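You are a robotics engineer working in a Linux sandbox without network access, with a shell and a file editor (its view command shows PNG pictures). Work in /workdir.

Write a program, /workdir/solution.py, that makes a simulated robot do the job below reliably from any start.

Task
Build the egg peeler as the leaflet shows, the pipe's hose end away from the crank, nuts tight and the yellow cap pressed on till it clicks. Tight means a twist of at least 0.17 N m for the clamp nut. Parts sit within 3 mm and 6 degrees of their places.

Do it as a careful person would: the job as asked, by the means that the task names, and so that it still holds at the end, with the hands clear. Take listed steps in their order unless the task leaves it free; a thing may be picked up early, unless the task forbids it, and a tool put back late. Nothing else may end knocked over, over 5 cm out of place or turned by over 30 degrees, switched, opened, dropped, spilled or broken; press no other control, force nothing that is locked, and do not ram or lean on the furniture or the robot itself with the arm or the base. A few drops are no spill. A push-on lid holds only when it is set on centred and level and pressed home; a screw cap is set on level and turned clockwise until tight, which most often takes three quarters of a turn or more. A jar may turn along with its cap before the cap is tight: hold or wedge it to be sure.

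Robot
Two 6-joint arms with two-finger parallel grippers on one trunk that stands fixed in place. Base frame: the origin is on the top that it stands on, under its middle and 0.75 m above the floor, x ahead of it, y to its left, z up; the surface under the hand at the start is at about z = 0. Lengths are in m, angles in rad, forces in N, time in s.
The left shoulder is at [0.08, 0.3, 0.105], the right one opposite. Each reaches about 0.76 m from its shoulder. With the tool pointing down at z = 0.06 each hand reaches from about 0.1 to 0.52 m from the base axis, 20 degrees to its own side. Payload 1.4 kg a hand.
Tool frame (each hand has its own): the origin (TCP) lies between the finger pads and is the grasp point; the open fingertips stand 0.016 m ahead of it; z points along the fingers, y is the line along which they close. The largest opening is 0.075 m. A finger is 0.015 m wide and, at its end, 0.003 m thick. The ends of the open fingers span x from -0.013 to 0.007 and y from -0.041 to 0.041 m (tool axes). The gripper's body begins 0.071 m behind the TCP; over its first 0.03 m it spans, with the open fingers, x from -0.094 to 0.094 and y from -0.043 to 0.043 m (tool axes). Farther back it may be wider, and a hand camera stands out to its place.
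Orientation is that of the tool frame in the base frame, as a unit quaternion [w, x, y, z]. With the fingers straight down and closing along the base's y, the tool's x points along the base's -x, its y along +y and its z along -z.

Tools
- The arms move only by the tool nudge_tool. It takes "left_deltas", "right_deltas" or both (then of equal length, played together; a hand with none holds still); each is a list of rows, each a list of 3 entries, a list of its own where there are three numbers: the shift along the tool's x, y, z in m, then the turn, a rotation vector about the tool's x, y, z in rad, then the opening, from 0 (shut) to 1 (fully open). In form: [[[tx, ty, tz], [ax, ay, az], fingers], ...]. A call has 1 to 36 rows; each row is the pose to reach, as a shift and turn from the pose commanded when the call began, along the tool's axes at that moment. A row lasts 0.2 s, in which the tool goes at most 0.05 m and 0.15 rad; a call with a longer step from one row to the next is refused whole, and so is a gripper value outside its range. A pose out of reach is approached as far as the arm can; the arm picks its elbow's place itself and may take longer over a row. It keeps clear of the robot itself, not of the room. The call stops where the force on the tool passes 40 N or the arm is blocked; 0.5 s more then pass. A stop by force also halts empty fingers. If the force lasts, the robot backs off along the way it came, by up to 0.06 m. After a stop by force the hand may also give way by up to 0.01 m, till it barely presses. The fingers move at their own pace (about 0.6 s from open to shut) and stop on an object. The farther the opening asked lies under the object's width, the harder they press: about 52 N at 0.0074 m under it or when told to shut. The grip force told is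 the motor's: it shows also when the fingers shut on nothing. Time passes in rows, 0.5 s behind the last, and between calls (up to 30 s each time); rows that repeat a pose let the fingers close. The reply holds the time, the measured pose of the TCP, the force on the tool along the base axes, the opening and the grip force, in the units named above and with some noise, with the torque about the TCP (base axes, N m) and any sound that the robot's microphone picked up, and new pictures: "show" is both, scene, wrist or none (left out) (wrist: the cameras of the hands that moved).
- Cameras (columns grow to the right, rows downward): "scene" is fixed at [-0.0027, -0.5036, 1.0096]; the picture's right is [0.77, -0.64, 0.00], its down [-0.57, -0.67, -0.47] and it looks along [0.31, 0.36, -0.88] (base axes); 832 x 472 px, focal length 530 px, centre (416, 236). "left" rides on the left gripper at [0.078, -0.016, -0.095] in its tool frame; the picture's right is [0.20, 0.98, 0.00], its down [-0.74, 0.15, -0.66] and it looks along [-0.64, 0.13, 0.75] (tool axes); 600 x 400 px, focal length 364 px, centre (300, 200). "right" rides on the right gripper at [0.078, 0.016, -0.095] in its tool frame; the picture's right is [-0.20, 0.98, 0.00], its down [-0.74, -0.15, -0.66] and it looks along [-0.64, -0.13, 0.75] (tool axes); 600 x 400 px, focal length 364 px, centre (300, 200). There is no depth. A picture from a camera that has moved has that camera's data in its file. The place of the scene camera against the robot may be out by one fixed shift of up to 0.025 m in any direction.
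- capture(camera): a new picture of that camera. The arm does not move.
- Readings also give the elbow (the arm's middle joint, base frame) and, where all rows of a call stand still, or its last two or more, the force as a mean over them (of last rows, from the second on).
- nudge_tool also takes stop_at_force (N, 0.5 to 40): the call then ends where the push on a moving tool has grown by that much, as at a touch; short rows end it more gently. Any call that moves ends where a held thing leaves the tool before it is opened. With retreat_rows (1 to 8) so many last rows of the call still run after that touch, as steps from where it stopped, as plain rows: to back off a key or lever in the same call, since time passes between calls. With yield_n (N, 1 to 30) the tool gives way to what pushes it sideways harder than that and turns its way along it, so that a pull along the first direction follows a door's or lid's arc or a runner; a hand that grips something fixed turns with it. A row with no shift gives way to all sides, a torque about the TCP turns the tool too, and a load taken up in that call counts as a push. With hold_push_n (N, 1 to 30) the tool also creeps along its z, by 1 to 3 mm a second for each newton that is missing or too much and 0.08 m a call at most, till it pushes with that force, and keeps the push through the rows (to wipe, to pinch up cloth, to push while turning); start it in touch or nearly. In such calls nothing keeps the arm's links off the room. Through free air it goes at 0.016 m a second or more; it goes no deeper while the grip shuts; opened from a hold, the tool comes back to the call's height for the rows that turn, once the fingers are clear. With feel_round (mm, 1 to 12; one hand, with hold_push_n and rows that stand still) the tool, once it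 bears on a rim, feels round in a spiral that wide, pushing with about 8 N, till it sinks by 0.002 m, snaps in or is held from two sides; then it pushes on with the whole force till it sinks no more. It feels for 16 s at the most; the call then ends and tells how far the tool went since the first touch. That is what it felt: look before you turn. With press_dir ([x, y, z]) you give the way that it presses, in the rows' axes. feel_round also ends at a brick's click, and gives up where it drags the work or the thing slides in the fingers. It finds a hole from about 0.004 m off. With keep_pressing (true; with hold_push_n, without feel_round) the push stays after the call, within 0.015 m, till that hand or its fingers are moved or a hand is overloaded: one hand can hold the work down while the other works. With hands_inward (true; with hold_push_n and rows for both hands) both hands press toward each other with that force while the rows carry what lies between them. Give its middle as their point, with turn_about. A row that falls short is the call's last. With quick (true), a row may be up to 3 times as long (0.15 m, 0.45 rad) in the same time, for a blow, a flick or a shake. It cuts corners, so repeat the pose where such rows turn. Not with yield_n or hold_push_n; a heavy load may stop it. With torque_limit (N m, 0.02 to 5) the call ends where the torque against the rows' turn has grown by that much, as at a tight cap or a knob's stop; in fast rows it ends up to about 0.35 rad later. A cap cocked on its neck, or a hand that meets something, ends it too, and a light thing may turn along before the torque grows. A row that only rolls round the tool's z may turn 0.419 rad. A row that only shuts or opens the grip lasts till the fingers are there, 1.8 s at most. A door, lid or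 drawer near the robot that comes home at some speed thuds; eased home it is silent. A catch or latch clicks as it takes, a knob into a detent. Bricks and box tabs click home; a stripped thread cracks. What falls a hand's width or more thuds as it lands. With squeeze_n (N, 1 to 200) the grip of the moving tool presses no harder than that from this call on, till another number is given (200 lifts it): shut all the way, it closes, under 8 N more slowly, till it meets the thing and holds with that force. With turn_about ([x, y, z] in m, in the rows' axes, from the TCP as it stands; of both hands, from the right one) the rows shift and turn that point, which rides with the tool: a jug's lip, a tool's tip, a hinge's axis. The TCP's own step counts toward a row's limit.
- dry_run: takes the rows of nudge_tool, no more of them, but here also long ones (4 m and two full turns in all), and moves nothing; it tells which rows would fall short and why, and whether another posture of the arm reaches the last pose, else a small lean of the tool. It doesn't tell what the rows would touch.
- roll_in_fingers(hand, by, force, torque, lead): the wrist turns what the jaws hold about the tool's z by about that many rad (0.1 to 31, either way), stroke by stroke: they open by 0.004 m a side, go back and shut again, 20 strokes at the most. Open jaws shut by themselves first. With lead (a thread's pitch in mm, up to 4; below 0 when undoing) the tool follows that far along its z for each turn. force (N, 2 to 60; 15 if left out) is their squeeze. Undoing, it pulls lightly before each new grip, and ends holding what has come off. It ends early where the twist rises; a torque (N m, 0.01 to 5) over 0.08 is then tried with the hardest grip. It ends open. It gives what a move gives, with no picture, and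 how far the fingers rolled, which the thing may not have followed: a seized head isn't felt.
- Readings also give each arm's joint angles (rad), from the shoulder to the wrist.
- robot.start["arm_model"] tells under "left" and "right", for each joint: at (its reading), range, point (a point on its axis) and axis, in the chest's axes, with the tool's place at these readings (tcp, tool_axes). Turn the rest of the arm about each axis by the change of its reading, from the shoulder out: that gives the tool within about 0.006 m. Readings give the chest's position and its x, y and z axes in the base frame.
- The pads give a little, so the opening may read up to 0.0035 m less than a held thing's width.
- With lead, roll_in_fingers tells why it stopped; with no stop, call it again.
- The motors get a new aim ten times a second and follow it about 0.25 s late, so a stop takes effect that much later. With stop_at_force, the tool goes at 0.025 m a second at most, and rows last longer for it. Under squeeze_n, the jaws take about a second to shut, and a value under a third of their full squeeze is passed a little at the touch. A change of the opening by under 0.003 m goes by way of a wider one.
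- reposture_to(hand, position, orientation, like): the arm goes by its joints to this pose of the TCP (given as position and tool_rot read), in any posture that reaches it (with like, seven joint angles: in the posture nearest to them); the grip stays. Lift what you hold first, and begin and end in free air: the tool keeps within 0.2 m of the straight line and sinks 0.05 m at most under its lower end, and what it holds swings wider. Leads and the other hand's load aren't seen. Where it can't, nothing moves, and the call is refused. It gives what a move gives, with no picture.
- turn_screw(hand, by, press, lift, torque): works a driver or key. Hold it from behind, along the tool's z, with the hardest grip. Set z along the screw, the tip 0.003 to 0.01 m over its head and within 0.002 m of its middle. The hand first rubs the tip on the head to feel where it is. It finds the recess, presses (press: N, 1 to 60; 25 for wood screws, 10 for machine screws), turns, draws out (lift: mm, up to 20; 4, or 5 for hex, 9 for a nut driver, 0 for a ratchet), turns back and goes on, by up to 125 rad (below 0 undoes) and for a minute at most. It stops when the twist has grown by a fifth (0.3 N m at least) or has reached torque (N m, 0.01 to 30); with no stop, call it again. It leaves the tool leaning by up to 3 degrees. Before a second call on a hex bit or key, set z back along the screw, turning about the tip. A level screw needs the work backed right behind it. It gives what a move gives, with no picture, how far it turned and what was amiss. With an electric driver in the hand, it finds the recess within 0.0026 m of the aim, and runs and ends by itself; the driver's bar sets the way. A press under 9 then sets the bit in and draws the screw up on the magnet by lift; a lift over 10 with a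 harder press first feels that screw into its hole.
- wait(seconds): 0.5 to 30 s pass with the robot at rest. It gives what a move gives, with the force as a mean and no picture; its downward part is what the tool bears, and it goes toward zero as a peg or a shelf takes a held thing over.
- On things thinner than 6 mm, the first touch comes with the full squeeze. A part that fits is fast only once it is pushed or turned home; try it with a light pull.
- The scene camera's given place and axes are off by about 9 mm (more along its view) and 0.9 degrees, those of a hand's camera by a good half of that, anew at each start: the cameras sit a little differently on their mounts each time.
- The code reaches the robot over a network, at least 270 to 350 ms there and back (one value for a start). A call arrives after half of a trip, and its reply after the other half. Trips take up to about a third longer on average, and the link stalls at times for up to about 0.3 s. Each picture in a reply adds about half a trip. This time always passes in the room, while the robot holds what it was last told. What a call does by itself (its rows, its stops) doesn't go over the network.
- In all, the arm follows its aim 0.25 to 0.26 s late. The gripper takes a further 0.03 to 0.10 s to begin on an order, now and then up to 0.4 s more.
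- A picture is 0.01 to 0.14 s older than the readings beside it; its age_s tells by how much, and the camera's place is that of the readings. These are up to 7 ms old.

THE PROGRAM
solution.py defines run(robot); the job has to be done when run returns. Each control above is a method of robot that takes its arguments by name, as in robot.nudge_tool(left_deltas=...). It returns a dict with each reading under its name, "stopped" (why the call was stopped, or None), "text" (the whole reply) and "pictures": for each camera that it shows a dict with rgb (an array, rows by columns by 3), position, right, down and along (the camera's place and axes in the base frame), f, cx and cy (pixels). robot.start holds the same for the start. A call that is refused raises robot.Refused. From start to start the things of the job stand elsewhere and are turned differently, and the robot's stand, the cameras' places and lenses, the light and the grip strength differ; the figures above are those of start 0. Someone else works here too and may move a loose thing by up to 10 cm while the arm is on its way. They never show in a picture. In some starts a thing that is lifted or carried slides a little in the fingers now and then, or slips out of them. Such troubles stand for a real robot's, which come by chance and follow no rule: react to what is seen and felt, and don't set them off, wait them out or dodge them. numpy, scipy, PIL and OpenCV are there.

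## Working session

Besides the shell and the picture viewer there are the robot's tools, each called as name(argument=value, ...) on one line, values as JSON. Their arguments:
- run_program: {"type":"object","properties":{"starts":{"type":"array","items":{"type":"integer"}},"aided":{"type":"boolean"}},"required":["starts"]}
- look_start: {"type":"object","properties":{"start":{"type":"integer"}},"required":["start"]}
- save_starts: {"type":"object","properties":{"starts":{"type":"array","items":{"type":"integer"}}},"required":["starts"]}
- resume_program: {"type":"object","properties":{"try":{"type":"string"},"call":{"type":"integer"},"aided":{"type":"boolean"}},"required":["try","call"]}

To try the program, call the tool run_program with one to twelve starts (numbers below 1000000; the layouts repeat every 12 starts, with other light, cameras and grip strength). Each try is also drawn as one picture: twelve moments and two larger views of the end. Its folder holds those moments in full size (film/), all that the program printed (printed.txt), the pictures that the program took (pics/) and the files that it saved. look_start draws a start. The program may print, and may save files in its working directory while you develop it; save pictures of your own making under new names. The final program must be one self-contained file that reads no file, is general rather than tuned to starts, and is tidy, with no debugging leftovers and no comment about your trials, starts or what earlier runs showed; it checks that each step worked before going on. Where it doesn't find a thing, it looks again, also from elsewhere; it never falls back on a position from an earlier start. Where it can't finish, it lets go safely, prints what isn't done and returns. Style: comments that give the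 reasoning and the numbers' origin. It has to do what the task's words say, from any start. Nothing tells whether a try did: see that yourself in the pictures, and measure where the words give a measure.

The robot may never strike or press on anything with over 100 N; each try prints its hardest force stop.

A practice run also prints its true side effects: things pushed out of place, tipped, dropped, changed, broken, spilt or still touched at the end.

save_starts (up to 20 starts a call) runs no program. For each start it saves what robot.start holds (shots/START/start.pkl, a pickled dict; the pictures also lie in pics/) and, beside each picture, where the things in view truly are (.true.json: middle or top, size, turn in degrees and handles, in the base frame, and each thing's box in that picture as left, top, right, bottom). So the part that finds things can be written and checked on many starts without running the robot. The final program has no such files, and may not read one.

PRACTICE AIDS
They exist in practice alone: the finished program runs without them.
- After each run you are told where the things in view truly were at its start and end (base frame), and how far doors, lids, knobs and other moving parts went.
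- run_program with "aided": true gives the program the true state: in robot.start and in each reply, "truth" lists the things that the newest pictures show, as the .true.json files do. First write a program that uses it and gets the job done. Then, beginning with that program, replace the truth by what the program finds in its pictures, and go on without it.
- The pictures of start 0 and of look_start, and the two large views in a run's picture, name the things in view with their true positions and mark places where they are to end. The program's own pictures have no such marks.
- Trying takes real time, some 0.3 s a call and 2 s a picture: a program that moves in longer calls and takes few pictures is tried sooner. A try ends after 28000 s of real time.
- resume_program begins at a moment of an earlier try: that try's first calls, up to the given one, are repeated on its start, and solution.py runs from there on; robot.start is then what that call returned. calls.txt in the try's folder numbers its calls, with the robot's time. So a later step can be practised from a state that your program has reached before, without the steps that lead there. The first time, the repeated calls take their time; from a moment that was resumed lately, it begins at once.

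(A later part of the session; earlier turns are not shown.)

```bash
cd /workdir; cat src/g_reach.py; cat t64.py
```

```text
# ---------------------------------------------------------------- room for the gripper

FULL_GAP = 0.075
PAD_MIDDLE = 2 * MM  # near their tips, the middle of the pads lies so far along the tool's -x


def points_along(lines, step):
    """Points at most `step` apart on lines that are given by their corners, all in mm."""
    legs = [np.array(leg, float) for line in lines for leg in zip(line, line[1:])]
    points = np.vstack([np.linspace(a, b, int(np.linalg.norm(a - b) / step) + 2) for a, b in legs])
    return np.unique(points, axis=0) * MM


TIP_POINTS = points_along([[FINGER_TIP[k] for k in line] for line in ((4, 0, 1, 5), (6, 2, 3, 7))], 3.5)
# Toward its root a finger flares out along -x in a hollow curve, and thickens to 20 mm.
ROOT_POINTS = points_along([[(-30, 0, -12), (-52, 2, -33), (-72, 3, -44), (-93, 4, -53)],
                            [(-30, 7.4, -12), (-52, 15, -33), (-72, 20, -44), (-93, 24, -53)],
                            [(-58, 10, -36), (-93, 14, -53)], [(-12, 7.4, -12), (-38, 26, -66)],
                            [(6.2, 0, -12), (6.4, 0, -66)], [(6.2, 7.4, -12), (6.4, 30, -66)]], 7)
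# The plate that the fingers run on, the wrist behind it, and the camera's box on its bracket for either hand.
BODY_POINTS = np.vstack(
    [MM * np.array([*itertools.product(np.linspace(-92, 4, 7), np.linspace(-42, 42, 6), [-70]),
                    *itertools.product((-84, -44, -10), (-32, 32), (-110, -150, -195)),
                    *itertools.product((10, 28, 46, 64), (-8, 8), [-112])])]
    + [apply(camera_mount(hand), MM * np.array([*itertools.product((-12, 12), (-12, 0, 12), (-4, -28))]))
       for hand in HANDS])


def placed(tools, points):
    tools = np.float32(tools)
    return np.float32(points) @ np.swapaxes(tools[..., :3, :3], -1, -2) + tools[..., None, :3, 3]


def clearance(relief, tools, gap, widen, load=None):
    """How high the gripper and its load are over all that stands within `widen` mm of them.
    Where its points are sparser, the relief is widened further to close the gaps."""
    found = [relief.clearance(placed(tools, BODY_POINTS), widen + 8)]
    for side in BOTH:
        finger = tools.copy()
        finger[..., :3, 3] += tools[..., :3, 1] * side * np.asarray(gap)[..., None] / 2
        found += [relief.clearance(placed(finger, TIP_POINTS * [1, side, 1]), widen),
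                  relief.clearance(placed(finger, ROOT_POINTS * [1, side, 1]), widen + 2)]
    if load is not None:
        found.append(relief.clearance(placed(tools, load), widen + 2))
    return np.min(found, axis=0)


def arm_clearance(relief, hand, q):
    """The same for the wrist's joints and the lower half of the forearm, taken as 5 cm thick all round."""
    _, elbow, pitch, wrist = np.moveaxis(skeleton(hand, q), -2, 0)
    return relief.clearance(np.stack([wrist, pitch, 0.6 * pitch + 0.4 * elbow], -2), 50) - 0.05


def from_rod(X, a, b):
    """The distances of points [..., n, 3] from the line between a and b [..., 3]."""
    X, along = X - np.asarray(a)[..., None, :], np.subtract(b, a)[..., None, :]
    share = np.clip((X * along).sum(-1) / (along ** 2).sum(-1), 0, 1)
    return np.linalg.norm(X - share[..., None] * along, axis=-1)


# The robot keeps its hands off itself by a coarse model of its own. Balls on the left hand (place
# and radius) and rods for the foot plate, the mast and its base (ends and radius), fitted to where
# its dry runs begin to refuse poses, agree with that within 8 mm.
HAND_BALLS = MM * np.array([(x, y * side, z, radius) for side in BOTH for x, y, z, radius
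                            in ((-4, 37, 0, 0), (-6, 48, -59, 7), (-65, 35, -64, 20))]
                           + [(81, -19, -111, 7), (-42, 0, -141, 19)])
FIXED_RODS = MM * np.array([(60, 229, 33, 60, 371, 33, 56), (0, 0, -50, 0, 0, 49, 60), (0, 0, 0, 0, 0, 900, 25)])


def crowding(hand, q):
    """How much nearer than is comfortable (m) the arm is to the robot's other parts and to itself."""
    shoulder, elbow, pitch, wrist = np.moveaxis(skeleton(hand, q), -2, 0)
    X = placed(tool_pose(hand, q), HAND_BALLS[:, :3] * [1, SIDE[hand], 1])
    mirrored = np.stack([X[..., 0], np.abs(X[..., 1]), X[..., 2]], -1)
    gaps = [from_rod(mirrored, rod[:3], rod[3:6]) - rod[6] for rod in FIXED_RODS] + [from_rod(X, shoulder, elbow) - 0.055]
    forearm = np.linalg.norm(np.linspace(elbow, pitch, 7)[..., :2], axis=-1).min(0)
    return np.max([(HAND_BALLS[:, 3] + 4 * MM - np.min(gaps, axis=0)).max(-1), 0.075 - forearm,
                   0.095 - np.linalg.norm(wrist[..., :2], axis=-1)], axis=0)


# ---------------------------------------------------------------- grasps

# A pinch is a line through a part on which the pads can close: a point of it (mm), its
# direction, the part's width there, a cost for being off centre or less firm, and how much
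# wider than the part the fingers come.
Pinch = namedtuple("Pinch", "centre axis width cost spare")


def pinches(axis, width, centres, cost=0.0, spare=9):
    first = np.array(centres[0])
    return [Pinch(c, axis, width, cost + 0.025 * np.linalg.norm(c - first), spare) for c in centres]


PINCHES = {
    PAN: pinches(EY, 54, [(x, 0, 5) for x in (0, -14, 14, -28, 28)]),
    BLOCK: pinches(EX, 17.9, [(0, y, z) for y in (0, -6, 6) for z in (4, -4)])
    + pinches(EX, 17.9, [(0, y, 4) for y in (-27, 27)], 1.5) + pinches(EY, 16.6, [(0, 0, 5)], 1.2, 5),
    DRIVE: pinches(EY, 24, [(x, 0, 0) for x in (8, -6, 22, -20, 36)]),
    IDLER: pinches(EY, 24, [(x, 0, 0) for x in (4, -10, 18, -24, 32)]),
    CLAMP: pinches(EX, 7.7, [(0, 0, z) for z in (0, 8, 18)])
    + pinches(EY, 22.6, [(0, 0, z) for z in (4, 16, 26)], 2) + pinches(EZ, 8.3, [(0, 24, -16)], 3)
    + pinches(EX, 17.8, [(0, 30, -13)], 2.5),
    NUT: pinches(EY, 22.8, [(0, 0, 0)]) + pinches(EZ, 14, [(0, 0, 0)], 2),
    GUARD: pinches(EY, 3.8, [(x, 0, 10) for x in (0, -14, 14, -28, 28)])
    + pinches(EZ, 41.6, [(x, 0, 0) for x in (0, 20, 40)], 1),
    SPACER: pinches(EY, 22, [(0, 0, z) for z in (3, 0, 7)]),
    WHEEL: pinches(EY, 23.8, [(0, 0, z) for z in (5, 7, 9)]) + pinches(EZ, 8, [(-30, 0, -6)], 3),
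    CAP: pinches(EY, 19.8, [(0, 0, 1)]),
    PIPE: pinches(EY, 12, [(x, 0, 0) for x in (-12, 2, -26, 16, -40)]),
}


class Grasps:
    """All ways to hold a kind of part: tool poses in its frame, as [grasp, symmetry]. The same
    grasp may be taken under one symmetry and given up under another."""

    TILTS = np.arange(0, 360, 10) * DEG

    def __init__(self, kind):
        found = []
        for pinch in PINCHES[kind]:
            for spin, side in itertools.product(self._spins(kind), BOTH):
                y = side * pinch.axis
                x = across(y)[0]
                fan = spin @ pose(np.c_[x, y, np.cross(x, y)], np.array(pinch.centre) * MM) @ turns(1, self.TILTS)
                for back, cost in ((4, 0), (8, 0.25), (11, 0.8)):  # the tips reach 16 mm less that past the pinch
                    found += [(T, pinch.width * MM, pinch.spare * MM, pinch.cost + cost)
                              for T in fan @ shift(PAD_MIDDLE, 0, -back * MM) if self._fits(kind, T, pinch)]
        tools, self.width, self.spare, self.cost = map(np.array, zip(*found))
        angles = np.arange(0, 360, 15) * DEG
        spins = [np.eye(4)] if kind.spin is None else turns(int(kind.spin.argmax()), angles)
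        self.symmetries = np.array([spin @ twin for twin in kind.twins for spin in spins])
        self.tools = self.symmetries @ tools[:, None]

    @staticmethod
    def _spins(kind):
        """The wheel's hub is round, but its handle makes each way of closing on it another grasp."""
        return turns(2, np.arange(0, 180, 15) * DEG) if kind is WHEEL else [np.eye(4)]

    @staticmethod
    def _fits(kind, T, pinch):
        """Whether the gripper misses the part; its fingers have to pass the wheel's handle widely."""
        strays = [(x, y, 0) for x in BOTH for y in (0, 3, 6)] if kind is WHEEL else [(0, 0, 0)]
        offsets = (np.array(strays)[:, None] * [2, 1, 0] + EY * (pinch.width + pinch.spare) / 2) * MM
        finger = np.vstack(np.vstack([TIP_POINTS, ROOT_POINTS])[::2] + offsets)
        points = np.vstack([finger, finger * [1, -1, 1], BODY_POINTS])
        return kind.shape.depth(apply(T, points)).max() < -1.2 * MM


GRASPS = {kind: Grasps(kind) for kind in PARTS}


def grasp_costs(arm, T, tools, gaps, relief, rise, lenient=False):
    """What it costs this arm to have its tool at T @ tools [grasp, symmetry], opened by gaps
    [grasp]; infinite where the hand has no room, or can't also be `rise` higher. Plans pay
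    dearly for using up their margins; with a part in the fingers already, even less will do."""
    least_room, least_clearance = (0.005, -2.5 * MM) if lenient else (0.025, -1 * MM)
    cost = np.full(tools.shape[:2], np.inf)
    up = T[2, :3] @ tools[..., :3, :3]
    index = np.argwhere((up[..., 2] < 0.1 * lenient - 0.55) & (np.abs(up[..., 1]) < 0.55))
    tools = T @ tools[tuple(index.T)]
    room = np.full(len(tools), np.inf)
    for raised in (shift(z=rise), np.eye(4)):
        q = arm.joints_for(raised @ tools)
        room = np.minimum(np.minimum(room, ease(q)), ease(joint_angles(arm.hand, raised @ tools)) + 0.02)
        index, tools, room, q = (a[room > least_room] for a in (index, tools, room, q))
    gap = gaps[index[:, 0]]
    free = clearance(relief, tools, gap, 0)
    index, tools, room, q, gap, free = (a[free > least_clearance] for a in (index, tools, room, q, gap, free))
    tight = sum(clearance(relief, tools, gap, widen) < above * MM for widen, above in ((2, 2), (5, 3.5)))
    margins = 0.7 * tight + 2.5 * (free < 1.2 * MM) + 2.5 * (free < 0) + 3 * (room < 0.05)
    crowded = np.maximum(crowding(arm.hand, q) + 0.008, 0)
    cost[tuple(index.T)] = (margins + 10 * np.maximum(0.2 - room, 0) + 2 * (1 + tools[:, 2, 2])
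                            + 6 * tools[:, 2, 1] ** 2 + np.where(crowded < 0.024, 250 * crowded, np.inf)
                            + 100 * np.clip(-arm_clearance(relief, arm.hand, q), 0, 0.03) + arm.reluctance(tools))
    return cost
from devtools import *
L=load_log('029_start4'); J,V=state(L,497); sc=J.scene; arm=J.arms[1]
nut=[t for t in sc.loose(NUT)][0]; print(nut.place, sc.of(LEAFLET)[0].pose[:3,3], heading(sc.of(LEAFLET)[0].pose[:,0])/DEG, arm.zeros/DEG)
print([ (t['name'],t['centre'],t.get('size')) for r in L[1:] for t in r.get('truth',[]) if 'leaf' in t['name'] or 'tray' in t['name']][:3])
rng=np.random.default_rng(0); n=200000
tilt=rng.uniform(10,50,n)*DEG; ta=rng.uniform(0,2*np.pi,n); roll=rng.uniform(0,2*np.pi,n)
R=turns(2,ta)@turns(1,tilt)@turns(2,-ta+roll)@turn(EY,np.pi)
back=rng.uniform(4,13,n)*MM
T=shift(*nut.place)@R@shift(PAD_MIDDLE,0,0); T[:,:3,3]-=T[:,:3,2]*back[:,None]
q=arm.joints_for(T); e=arm.ease(np.nan_to_num(q)); bend=q[:,2]+FOREARM_BEND
ok=(joint_room(q)>0.02)&(bend>0.15); T,q,bend,tilt,back=T[ok],q[ok],bend[ok],tilt[ok],back[ok]
slant=np.abs(np.arcsin(T[:,2,1]))/DEG
gap=np.full(len(T),0.036)
rel=J.relief(arm,[nut]); c=clearance(rel,T,gap,0)
print(len(T),(c>0).sum())
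for name,without in [('all',[]),('no spacer',sc.of(SPACER)),('no leaflet',sc.of(LEAFLET)),('no tray',sc.of(TRAY))]:
    rel=Relief(sc.bodies([nut]+without)); c=clearance(rel,T,gap,0)
    print(name,[(f'slant<{s} bend>{b}',int(((c>0.001)&(slant<s)&(bend>b)).sum())) for s in (5,15,27) for b in (0.15,0.25,0.33)])
    if name=='all':
        for k in np.argsort(-np.minimum(c,0.003)*1000-bend*5+slant*0.03)[:12]: print('  tilt %.0f slant %.0f bend %.2f roll %.0f yaw %.0f back %.0f clear %.1f'%(tilt[k]/DEG,slant[k],bend[k],q[k,5]/DEG,q[k,4]/DEG,back[k]/MM,c[k]/MM))
print(nut.place*1000)
for name,bodies in [('table',[]),('wall',[(WALL,sc.of(LEAFLET)[0].pose)]),('leaflet',[(LEAFLET.shape,sc.of(LEAFLET)[0].pose)]),('tray',[(t.shape,t.pose) for t in sc.of(TRAY)]),('spacer',[(t.shape,t.pose) for t in sc.of(SPACER)]),('guards',[(t.shape,t.pose) for t in sc.of(GUARD)])]:
    c=clearance(Relief(bodies),T,gap-0.004,0)
    print(name,[(f's<{s} b>{b}',int(((c>-0.001)&(slant<s)&(bend>b)).sum())) for s in (5,15,27) for b in (0.15,0.33)])
c=clearance(Relief([]),T,gap-0.004,0); k=np.where((c>-0.001)&(slant<27))[0]
for i in k[::len(k)//25]: print('  tilt %.0f slant %.0f bend %.2f roll %.0f yaw %.0f back %.0f clear %.1f'%(tilt[i]/DEG,slant[i],bend[i],q[i,5]/DEG,q[i,4]/DEG,back[i]/MM,c[i]/MM), 'all %.1f'%(1000*clearance(J.relief(arm,[nut]),T[i:i+1],0.032,0)[0]))
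```

```bash
cd /workdir; cat src/b_models.py src/f_scene.py; ls shots; cat show.py
```

```text
# ---------------------------------------------------------------- the kit
# Sizes are in mm, measured on the parts. The frame's origin is on the table under the middle
# of its plate, with x toward the crank; most other origins are at the part's middle.

PIERS, STUD_Y, ROLLER_Y, GUARD_Y, SPINDLE_XY = (-125, 45), 47, 13, 35, (113, -13)
PLATE_TOP, PIER_TOP, STUD_TOP, SLOT_FLOOR, BOSS_TOP, SPINDLE_TOP = 16, 49.6, 99.6, 60.5, 48, 105.4
BOTH = (-1, 1)


def frame_shape():
    solids = [box((-149.5, 149.5), (-64.5, 64.5), (4, PLATE_TOP)),
              post(*SPINDLE_XY, 10.75, (PLATE_TOP, BOSS_TOP)),
              post(*SPINDLE_XY, 4.9, (BOSS_TOP, SPINDLE_TOP), False)]
    for x, inward in zip(PIERS, (1, -1)):
        solids.append(box((x - 10.5, x + 10.5), (-58.5, 58.5), (PLATE_TOP, PIER_TOP)))
        back, wall, mouth = x + inward * np.array([13.2, 15.45, 27.3])
        for side in BOTH:
            y = side * GUARD_Y
            solids += [post(x, side * STUD_Y, 2.7, (PIER_TOP, STUD_TOP), False),
                       box((back, mouth), (y - 6.6, y + 6.6), (PLATE_TOP, SLOT_FLOOR)),
                       box((back, wall), (y - 6.6, y + 6.6), (SLOT_FLOOR, 82))]
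            solids += [box((wall, mouth), (y + 2.8 * s, y + 6.6 * s), (SLOT_FLOOR, 82)) for s in BOTH]
    return Shape(solids)


def pan_shape():
    def wall(xs, ys):
        return hull([(x - lean * np.sign(x), y - lean * np.sign(y), z)
                     for x in xs for y in ys for z, lean in ((-11, 0.5), (13.6, 0))])
    return Shape([box((-72, 72), (-26.6, 26.6), (-14, -11))]
                 + [wall((-72.5, 72.5), (24.7 * s, 27.1 * s)) for s in BOTH]
                 + [wall((70.1 * s, 72.5 * s), (-27.1, 27.1)) for s in BOTH])


def block_shape():
    bar = (-8.95, 8.95)
    middle = [(-8.3, -4.5), (8.3, -4.5), (8.3, 9.2), (5.7, 13), (-5.7, 13), (-8.3, 9.2)]
    outer = [(47, -4.5), (47, 13), (20.3, 13), (17.7, 9.2), (17.7, -4.5)]
    return Shape([box(bar, (-47, 47), (-13, -4.5)), slab(bar, middle)]
                 + [post(0, STUD_Y * s, 11, (-13, 13)) for s in BOTH]
                 + [slab(bar, [(y * s, z) for y, z in outer]) for s in BOTH],
                 [bore(0, STUD_Y * s, z, 3.5) for s in BOTH for z in (-13, 13)])


def clamp_shape():
    """Its origin is 20 mm over its underside."""
    prong = [(11.3, 30), (11.3, 44), (8.5, 44), (6.7, 41), (6.7, 30)]
    return Shape([box((-8.9, 8.9), (-47, 47), (-20, -11.7)),
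                  box((-3.85, 3.85), (-11.3, 11.3), (-11.7, 30))]
                 + [post(0, STUD_Y * s, 11, (-20, -11.7)) for s in BOTH]
                 + [slab((-3.85, 3.85), [(y * s, z) for y, z in prong]) for s in BOTH],
                 [bore(0, STUD_Y * s, z, 3.35) for s in BOTH for z in (-20, -11.7)])


def shaft(radius, span, painted=True):
    return rod(EX, (0, 0, 0), radius, span, painted)


def roller_shape(driven):
    """Its origin is in the middle of the rubber; the gears are toward +x."""
    solids = [shaft(12, (-73, 73)), shaft(13, (98.2, 106), False),
              shaft(4, (-99.5, 117.6 if driven else 98.2), False)]
    return Shape(solids + [shaft(8.5, (117.6, 127.5), False)] * driven)


def pipe_shape():
    """Its origin is midway between the collars; the hose end is toward -x."""
    return Shape([shaft(6, (-112.1, 93.6)), shaft(6.65, (-123.7, -112.1), False)]
                 + [shaft(9.2, (78 * s - 1.2, 78 * s + 1.2)) for s in BOTH])


def ring_shape(radius, height, hole):
    return Shape([post(0, 0, radius, (-height / 2, height / 2))],
                 [bore(0, 0, s * height / 2, hole) for s in BOTH])


def wheel_shape():
    """Its origin is on its axis, 10 mm over its underside; the handle is toward +x."""
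    return Shape([post(0, 0, 40, (-10, -2)), post(0, 0, 11.9, (-2, 12)),
                  post(31, 0, 6.75, (-2, 30), False)], [bore(0, 0, z, 5.15) for z in (-10, 12)])


def cap_shape():
    return Shape([post(0, 0, 9.9, (-8, 5))], [bore(0, 0, -8, 5)])


TRAY_RIM = Shape([box((152, 160), (-125, 125), (8, 29))])


def tray_shape(fittings):
    return Shape([box((-160, 160), (-125, 125), (0, 8)), *TRAY_RIM.solids, *fittings])


def cradles():
    places = [(x, y, 11) for x in (-11, 44) for y in (-73, 97)] + [(101, y, 13) for y in (-73, 50)]
    return [box((x - w, x + w), (y - 4, y + 4), (8, 30), False) for x, y, w in places]


def pegs():
    return ([post(-133, y, 2.5, (8, 17), False) for y in (-90, -30, 30, 90)]
            + [post(-12, 80, 4, (8, 19), False), post(69, -74, 4, (8, 19), False)]
            + [box((x - 8.5, x + 8.5), (y - 4.5, y + 4.5), (8, 20), False) for x in (55, 110) for y in (4, 96)])


def leaflet_shape():
    """An A3 sheet on a stand, leaning back by 29 degrees; the origin is under its lower edge."""
    return Shape([hull([(x + back, y, z) for x, z in ((0, 2), (147, 267)) for back in (0, 2) for y in (-210, 210)])])


class Kind:
    """A kind of thing. `ups` are the directions of its own that can point up when it lies loose;
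    `spin` is the axis about which it is round, `flips` those of half turns that leave it alike.
    `facing` marks furnishings, which are set up with their front toward the robot. A `weight` (N)
    is given where it is enough to pull the arm down."""

    def __init__(self, name, shape, colour, count=1, ups=(EZ,), spin=None, flips=(), facing=False, weight=0.0):
        self.name, self.shape, self.colour, self.count = name, shape, colour, count
        self.spin, self.facing, self.weight = spin, facing, weight
        self.twins = [np.eye(4)] + [turn(axis, np.pi) for axis in flips]
        self.radius = np.linalg.norm(shape.corners, axis=1).max()
        self.long = np.ptp(shape.corners[:, 0]) > 0.13  # a hand that holds it sees only one of its ends
        self.rests = [pose(swing(up, EZ), (0, 0, -(shape.corners @ unit(up)).min())) for up in ups]

    def nearest(self, T, other):
        """Of the poses that look just like T, the one that is turned least against `other`."""
        options = [T @ twin for twin in self.twins]
        if self.spin is not None:
            options = [pose(swing(other[:3, :3] @ self.spin, A[:3, :3] @ self.spin) @ other[:3, :3], A[:3, 3])
                       for A in options]
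        return max(options, key=lambda A: np.trace(A[:3, :3].T @ other[:3, :3]))

    def lengthwise_as(self, T, other, point):
        """T, for a long thing shifted along itself till that point is as far along it as in `other`."""
        return T @ shift(self.long * apply(inv(T), point)[0] - self.long * apply(inv(other), point)[0])

    def rest_like(self, T):
        """The way of lying that T comes nearest to."""
        return min(self.rests, key=lambda rest: min(self.apart(turn(EZ, angle) @ pose(rest[:3, :3]), pose(T[:3, :3]))
                                                    for angle in np.arange(0, 360, 30) * DEG))

    def apart(self, T, other):
        """About how far the points of this kind of thing lie apart in two poses."""
        step = gap_between(self.nearest(T, other), other)
        return np.linalg.norm(step[:3]) + self.radius * np.linalg.norm(step[3:])


FRAME = Kind("frame", frame_shape(), "green")
PAN = Kind("shell pan", pan_shape(), "yellow", 1, (EZ, -EZ, EY), flips=[EZ], weight=0.4)
BLOCK = Kind("bearing block", block_shape(), "pale", 2, (EZ, -EZ, EX), flips=[EZ])
DRIVE = Kind("drive roller", roller_shape(True), "orange", spin=EX, weight=1.45)
IDLER = Kind("idle roller", roller_shape(False), "blue", spin=EX, weight=1.4)
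CLAMP = Kind("bearing clamp", clamp_shape(), "pale", 2, (EZ, EX - 0.13 * EZ), flips=[EZ])
NUT = Kind("clamp nut", ring_shape(11.4, 14, 3.1), "dark", 4, (EZ, EX), EZ, [EX])
GUARD = Kind("side guard", Shape([box((-68.6, 68.6), (-1.9, 1.9), (-20.8, 20.8))]), "red", 2,
             (EZ, EY), flips=[EX, EY, EZ])
SPACER = Kind("spacer", ring_shape(11, 26, 5.4), "pale", 1, (EZ, EX), EZ, [EX])
WHEEL = Kind("crank wheel", wheel_shape(), "teal", 1, (EZ, -EZ - 0.41 * EX))
CAP = Kind("spindle cap", cap_shape(), "yellow", 1, (EZ, EX), EZ)
PIPE = Kind("spray pipe", pipe_shape(), "copper", spin=EX, weight=0.4)
PARTS = (PAN, BLOCK, DRIVE, IDLER, CLAMP, NUT, GUARD, SPACER, WHEEL, CAP, PIPE)
TRAY = Kind("tray", tray_shape([]), "wood", 2, facing=True)
FITTED_TRAYS = {"left": tray_shape(cradles()), "right": tray_shape(pegs())}
LEAFLET = Kind("leaflet", leaflet_shape(), "pale", facing=True)
WALL = Shape([box((188, 230), (-700, 700), (0, 500))])  # behind the leaflet, in its axes

# Where the long parts lie on the trays while they are in their cradles and holders (mm).
CRADLED = {DRIVE: [(-11, 12, 26)], IDLER: [(44, 12.5, 26)], PIPE: [(101, -12.7, 28)],
           GUARD: [(55, 50, 31), (110, 50, 31)]}


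# ---------------------------------------------------------------- what lies where

def laid_flat(T):
    return shift(*T[:2, 3]) @ turn(EZ, heading(T[:, 0]))


class Thing:
    """Something on the table. A part that has been fitted has a `seat`: its pose on the frame."""

    def __init__(self, kind, T, belief=0.0):
        self.kind, self.shape, self.pose, self.belief = kind, kind.shape, T, belief
        self.seat = None
        self.held = False

    @property
    def place(self):
        return self.pose[:3, 3]

    def overlaps(self, other):
        if np.linalg.norm(self.place - other.place) > self.kind.radius + other.kind.radius:
            return False
        return any(np.mean(a.shape.depth(apply(inv(a.pose) @ b.pose, b.shape.body)) > -2.5 * MM) > 0.45
                   for a, b in ((self, other), (other, self)))


# The robot's own fixed parts: the camera mast and the column of each arm.
MAST = Shape([post(0, 0, 56, (0, 60)), post(0, 0, 36, (60, 900))])
ARM_FOOT = Shape([post(0, 0, 42, (0, 70))])
ROBOT_PARTS = [(MAST, np.eye(4))] + [(ARM_FOOT, shift(*BASE[hand])) for hand in HANDS]


class Relief:
    """The height of the table and all that stands on it, in cells of 1 mm. What is clear of it
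    can be reached from straight above."""

    LOW, SIZE = np.array([-0.3, -0.9]), (1200, 1800)

    def __init__(self, bodies):
        self.height = np.zeros(self.SIZE, np.float32)
        for shape, T in bodies:
            for solid in shape.solids:
                self._add(solid, T)
        self._widened = {0: self.height}

    def _add(self, solid, T):
        corners = (apply(T, solid.corners)[:, :2] - self.LOW) / MM
        low = np.clip(np.ceil(corners.min(0)).astype(int), 0, self.SIZE)
        high = np.clip(np.floor(corners.max(0)).astype(int) + 1, 0, self.SIZE)
        x, y = (np.float32(self.LOW[k] + MM * np.arange(low[k], high[k])) for k in (0, 1))
        top = np.full((len(x), len(y)), 9, np.float32)
        bottom = -top
        for nx, ny, nz, d in np.float32(solid.planes @ inv(T)):
            level = -(nx * x[:, None] + (ny * y + d)) / (nz if abs(nz) > 1e-5 else np.float32(1e-5))
            if nz >= -1e-5:
                np.minimum(top, level, out=top)
            else:
                np.maximum(bottom, level, out=bottom)
        window = self.height[low[0]:high[0], low[1]:high[1]]
        np.maximum(window, np.where(top >= bottom, top, 0), out=window)

    def under(self, X, widen=0):
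        """The greatest height within `widen` mm of each point."""
        if widen not in self._widened:
            self._widened[widen] = cv2.dilate(self.height, np.ones((2 * widen + 1,) * 2, np.uint8))
        i, j = (np.clip((X[..., k] - self.LOW[k]) / MM + 0.5, 0, self.SIZE[k] - 1).astype(np.int32)
                for k in (0, 1))
        return self._widened[widen][i, j]

    def clearance(self, X, widen=0):
        return (X[..., 2] - self.under(X, widen)).min(-1)


PLATES = {TRAY: 8 * MM, FRAME: PLATE_TOP * MM}  # the heights at which other things lie on these


class Scene:
    """All that has been found, and the means to find the rest in pictures."""

    def __init__(self):
        self.things = []
        self.mirages = []  # things once believed in, that a closer look did not bear out

    def of(self, kind):
        return [thing for thing in self.things if thing.kind is kind]

    @property
    def frame(self):
        return self.of(FRAME)[0]

    def missing(self, kinds):
        return [kind for kind in kinds if len(self.of(kind)) < kind.count]

    @property
    def fitted(self):
        return [thing for thing in self.things if thing.seat is not None]

    def loose(self, kind):
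        return [thing for thing in self.of(kind) if thing.seat is None]

    def assembly(self):
        return Group([(FRAME.shape, np.eye(4))] + [(thing.shape, thing.seat) for thing in self.fitted])

    def move_frame(self, T):
        self.frame.pose = T
        for thing in self.fitted:
            thing.pose = T @ thing.seat

    def bodies(self, without=()):
        return (ROBOT_PARTS + [(WALL, leaflet.pose) for leaflet in self.of(LEAFLET)]
                + [(thing.shape, thing.pose) for thing in self.things if thing not in without and not thing.held])

    def hiders(self, view, T, radius, without=()):
        """The bodies that may stand between the camera and something at T."""
        sight = T[:3, 3] - view.eye
        kept = []
        for shape, where in self.bodies(without):
            to = apply(where, shape.corners.mean(0)) - view.eye
            off = to - sight * np.clip(to @ sight / (sight @ sight), 0, 1)
            if np.linalg.norm(off) < radius + shape.radius and shape is not WALL:
                kept.append((shape, where))
        return kept

    def under(self, place):
        """The tray or the frame whose plate lies under a place, if any does."""
        return next((thing for kind, top in PLATES.items() for thing in self.of(kind)
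                     if kind.shape.depth(apply(inv(thing.pose), [[*place[:2], thing.place[2] + top - MM]]))[0] > 0), None)

    def ground(self, place):
        support = self.under(place)
        return PLATES[support.kind] if support else 0.0

    def at_rest(self, kind, T):
        """How a part comes to rest that is let go on the ground at T, flat or leaning a little."""
        rest = kind.rest_like(T)
        up = rest[2, :3] if kind.spin is None or abs(rest[2, :3] @ kind.spin) > 0.9 else T[2, :3]
        up = up * np.sign(up @ T[2, :3])
        return pose(swing(T[:3, :3] @ up, EZ) @ T[:3, :3], (*T[:2, 3], self.ground(T[:2, 3]) + rest[2, 3]))

    def first_fit(self, view, kind, T):
        """Bring a rough find down to its ground and fit it; parts also lean on edges and pegs."""
        if kind in PARTS:
            T = view.at_height(T, T[2, 3] + self.ground(T[:2, 3]))
            hiders = self.hiders(view, T, kind.radius, self.of(TRAY))
            return rate(view, kind, T, hiders, (3, 2, 1.3, 0.8), leeway(8, 3, 12, 10))
        return rate(view, kind, T, ROBOT_PARTS, (8, 5, 3, 1.5, 0.8), leeway(25, 1, 0.3, 8))

    def weigh(self, kind, T, views):
        """A thing at about T as all views together show it, with how well they bear it out."""
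        total, information, pull = 0, leeway(20, 5, 15, 15), np.zeros(6)
        weight = 0.35 if kind.radius < 0.03 else 0.1  # a small shape fits by chance more easily
        body = apply(T, kind.shape.body)
        worths = [view.shows(body).mean() ** 2 * min(1, (0.4 / np.linalg.norm(T[:3, 3] - view.eye)) ** 3)
                  for view in views]
        for k in np.argsort(worths)[::-1][:min(5, np.count_nonzero(worths))]:
            view = views[k]
            hiders = self.hiders(view, T, kind.radius, self.of(TRAY)) if kind in PARTS else ROBOT_PARTS
            match = rate(view, kind, T, hiders, (4, 2.2, 1.2, 0.8), leeway(4, 3, 5, 4))
            worth = match.share ** 2 * min(1, (0.4 / np.linalg.norm(T[:3, 3] - view.eye)) ** 3)
            total, weight = total + worth * match.score, weight + worth
            if match.score > 0.4:
                known = np.linalg.inv(np.linalg.inv(match.certainty + leeway(40, 40, 60, 60)) + view.errors(T))
                information, pull = information + known, pull + known @ gap_between(match.pose, T)
        T = nudged(T, np.linalg.solve(information, pull))
        return Thing(kind, T if kind in PARTS else laid_flat(T), total / weight)

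    def refit(self, view, thing, reach, prior):
        """A known thing as one picture shows it, up to `reach` from where it was."""
        hiders = self.hiders(view, thing.pose, thing.kind.radius, [thing] + self.of(TRAY))
        starts = thing.pose, view.at_height(slid(view, thing.shape, thing.pose, reach, hiders), thing.place[2])
        return max((rate(view, thing.kind, T, hiders, (6, 4, 2.5, 1.5, 0.8), prior) for T in starts),
                   key=lambda match: match.score)

    def reconsider(self, thing, views):
        """The best that new views make of a known part. A long one fits nearly as well when it is
        shifted along itself, and a small round one when it is tipped, so these are tried too."""
        kind, others = thing.kind, copy.copy(self)
        others.things = [other for other in self.things if other is not thing]

        def best(guesses):
            found = [others.weigh(kind, T, views) for T in guesses]
            return max(found, key=lambda new: new.belief + 0.015 * (new is found[0]) - (not others.has_room(new)))

        T = best([thing.pose] + [self.refit(view, thing, 0.03, leeway(6, 1, 4, 8)).pose for view in views]).pose
        guesses = [T @ shift(x * MM) for x in (-13, -6, 6, 13)] * bool(kind.long)
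        if kind.radius < 0.03:
            tips = [(0, 0), *itertools.product(np.arange(0, 360, 45) * DEG, (35 * DEG, 90 * DEG))]
            guesses = [shift(*T[:3, 3]) @ turn(EZ, angle) @ turn(EY, tip) for angle, tip in tips]
        found = best([T] + guesses)
        level = pose(self.at_rest(kind, found.pose)[:3, :3], found.place)
        if kind.apart(level, found.pose) < 2 * MM:  # no more than pictures err by
            found.pose = level
        return found

    def follow_trays(self, views):
        """A tray that has been pushed is moved in the scene too, with what lies on it."""
        for tray in self.of(TRAY):
            match = max((self.first_fit(view, TRAY, tray.pose) for view in views),
                        key=lambda match: match.score * match.share)
            if match.share < 0.3 or TRAY.apart(match.pose, tray.pose) < 5 * MM:
                continue
            moved = self.weigh(TRAY, match.pose, views)
            note("  tray", moved.belief, gap_between(moved.pose, tray.pose) * U)
            if moved.belief > 0.48 and TRAY.apart(moved.pose, tray.pose) > 6 * MM:
                push = moved.pose @ inv(tray.pose)
                for thing in [thing for thing in self.things if self.under(thing.place) is tray]:
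                    thing.pose = push @ thing.pose

    def candidates(self, kind, rest, views, overheads):
        rough = sorted(((score, T, overhead.view) for overhead in overheads
                        for score, T in overhead.search(kind, rest) if score > 0.28), key=lambda entry: -entry[0])
        tried, found = [], []
        for _, T, view in rough[:10 + 8 * kind.count]:
            if any(kind.apart(T, other) < 9 * MM for other in tried):
                continue
            match = self.first_fit(view, kind, T)
            if match.score > 0.33 and self.has_room(Thing(kind, match.pose)):
                found.append(self.weigh(kind, match.pose, views))
                tried += [T, found[-1].pose] * bool(match.score > 0.6)
        if kind is LEAFLET and found:  # its long edges fit as well when it is taken too far to one side
            T = max(found, key=lambda thing: thing.belief).pose
            found += [self.weigh(kind, T @ shift(y=y), views) for y in np.arange(-0.3, 0.31, 0.02)]
        return found

    def cradled(self, kind, views):
        places = [tray.pose @ shift(*np.array(place) * MM) @ turn(EZ, side * np.pi / 2)
                  for tray in self.of(TRAY) for place in CRADLED.get(kind, ()) for side in BOTH]
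        return [self.weigh(kind, T, views) for T in places]

    def admit(self, found, least):
        for thing in sorted(found, key=lambda thing: -thing.belief):
            doubt = 0.13 * sum(other.kind is thing.kind and thing.overlaps(other) for other in self.mirages)
            if thing.belief > least + doubt and self.missing([thing.kind]) and self.has_room(thing):
                if thing.kind is TRAY:
                    thing.shape = FITTED_TRAYS["left" if thing.place[1] > 0 else "right"]
                self.things.append(thing)

    def find(self, kinds, views, overheads, least):
        """Add what is missing of these kinds and is borne out at least that well. Large things
        come first, so that none of their features is taken for a small thing, and the usual way
        of lying before the others."""
        doubtful = []
        for kind in sorted(self.missing(kinds), key=lambda kind: -kind.radius):
            found = self.cradled(kind, views)
            self.admit(found, max(least, CERTAIN))
            for rest in range(len(kind.rests)):
                if self.missing([kind]):
                    found += self.candidates(kind, rest, views, overheads)
                    self.admit(found, max(least, CERTAIN))
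            doubtful += found
        self.admit(doubtful, least)

    def has_room(self, thing):
        if thing.kind in PARTS and any(np.mean(TRAY_RIM.depth(apply(inv(tray.pose) @ thing.pose, thing.shape.body))
                                               > -2 * MM) > 0.45 for tray in self.of(TRAY)):
            return False
        solid = [other for other in self.things if other.kind is not TRAY or thing.kind is TRAY]
        return not any(thing.overlaps(other) for other in solid if not other.held)


def rate(view, kind, T, hiders, blurs, prior):
    """Fit a model and mark it down for as much of it as has the wrong colour."""
    match = fit(view, kind.shape, T, prior, blurs, hiders)
    body = apply(match.pose, kind.shape.body)
    body = body[view.shows(body, hiders)]
    colour = view.colour_at(body, kind.colour).mean() if len(body) > 2 else 0.5
    return match._replace(score=match.score * (0.4 + 0.6 * ramp(colour, 0, 0.6)))


CERTAIN = 0.56
0
1
10
11
2
3
4
5
6
7
8
9
from devtools import *
import mont
# usage: show.py [-s scale] [-c cols] [-z x0,y0,x1,y1] run:call ...   draws the believed scene over the pictures
a=sys.argv[1:]; opt={'-s':'1','-c':'2','-z':'0,0,600,400','-d':'1'}
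while a[0] in opt: opt[a[0]]=a[1]; a=a[2:]
s=float(opt['-s']); x0,y0,x1,y1=(int(int(v)*s) for v in opt['-z'].split(',')); Ls={}; ims=[]
for x in a:
    if ':' in x: run,x=x.split(':')
    if run not in Ls: Ls[run]=load_log(run)
    L=Ls[run]; J,V=state(L,int(x)); n=J.reply['call'][0]
    later=[r for r in L[1:] if 'job' in r and r['call'][0]>n]
    for v in V:
        items=[(J.scene.assembly(),J.scene.frame.pose)]+[(t.shape,t.pose) for t in J.scene.things if t.kind in (*PARTS,TRAY) and t.seat is None and not t.held]+v.arm.held(v)
        im=draw(v,[],s,0.8)
        if opt['-d']=='1':
            for sh,T in items:
                E,_=v.edges_of(sh,T,[it for it in items[1:] if it[0] is not sh],2500)
                col=(0,255,255) if v.arm.load and sh is v.arm.load.shape else (255,0,255)
                for u in (v.pixels(apply(T,E[:,:3]))+0.5)*s-0.5: cv2.circle(im,tuple(int(x) for x in np.round(u*16)),7,col,-1,cv2.LINE_AA,4)
        im=im[y0:y1,x0:x1].copy(); cv2.putText(im,f'{run[-7:]}:{n}{v.arm.hand[0]}',(3,14),0,0.5,(0,255,0),1); ims.append(im)
mont.mont(ims,'v/a.png',int(opt['-c']))
```

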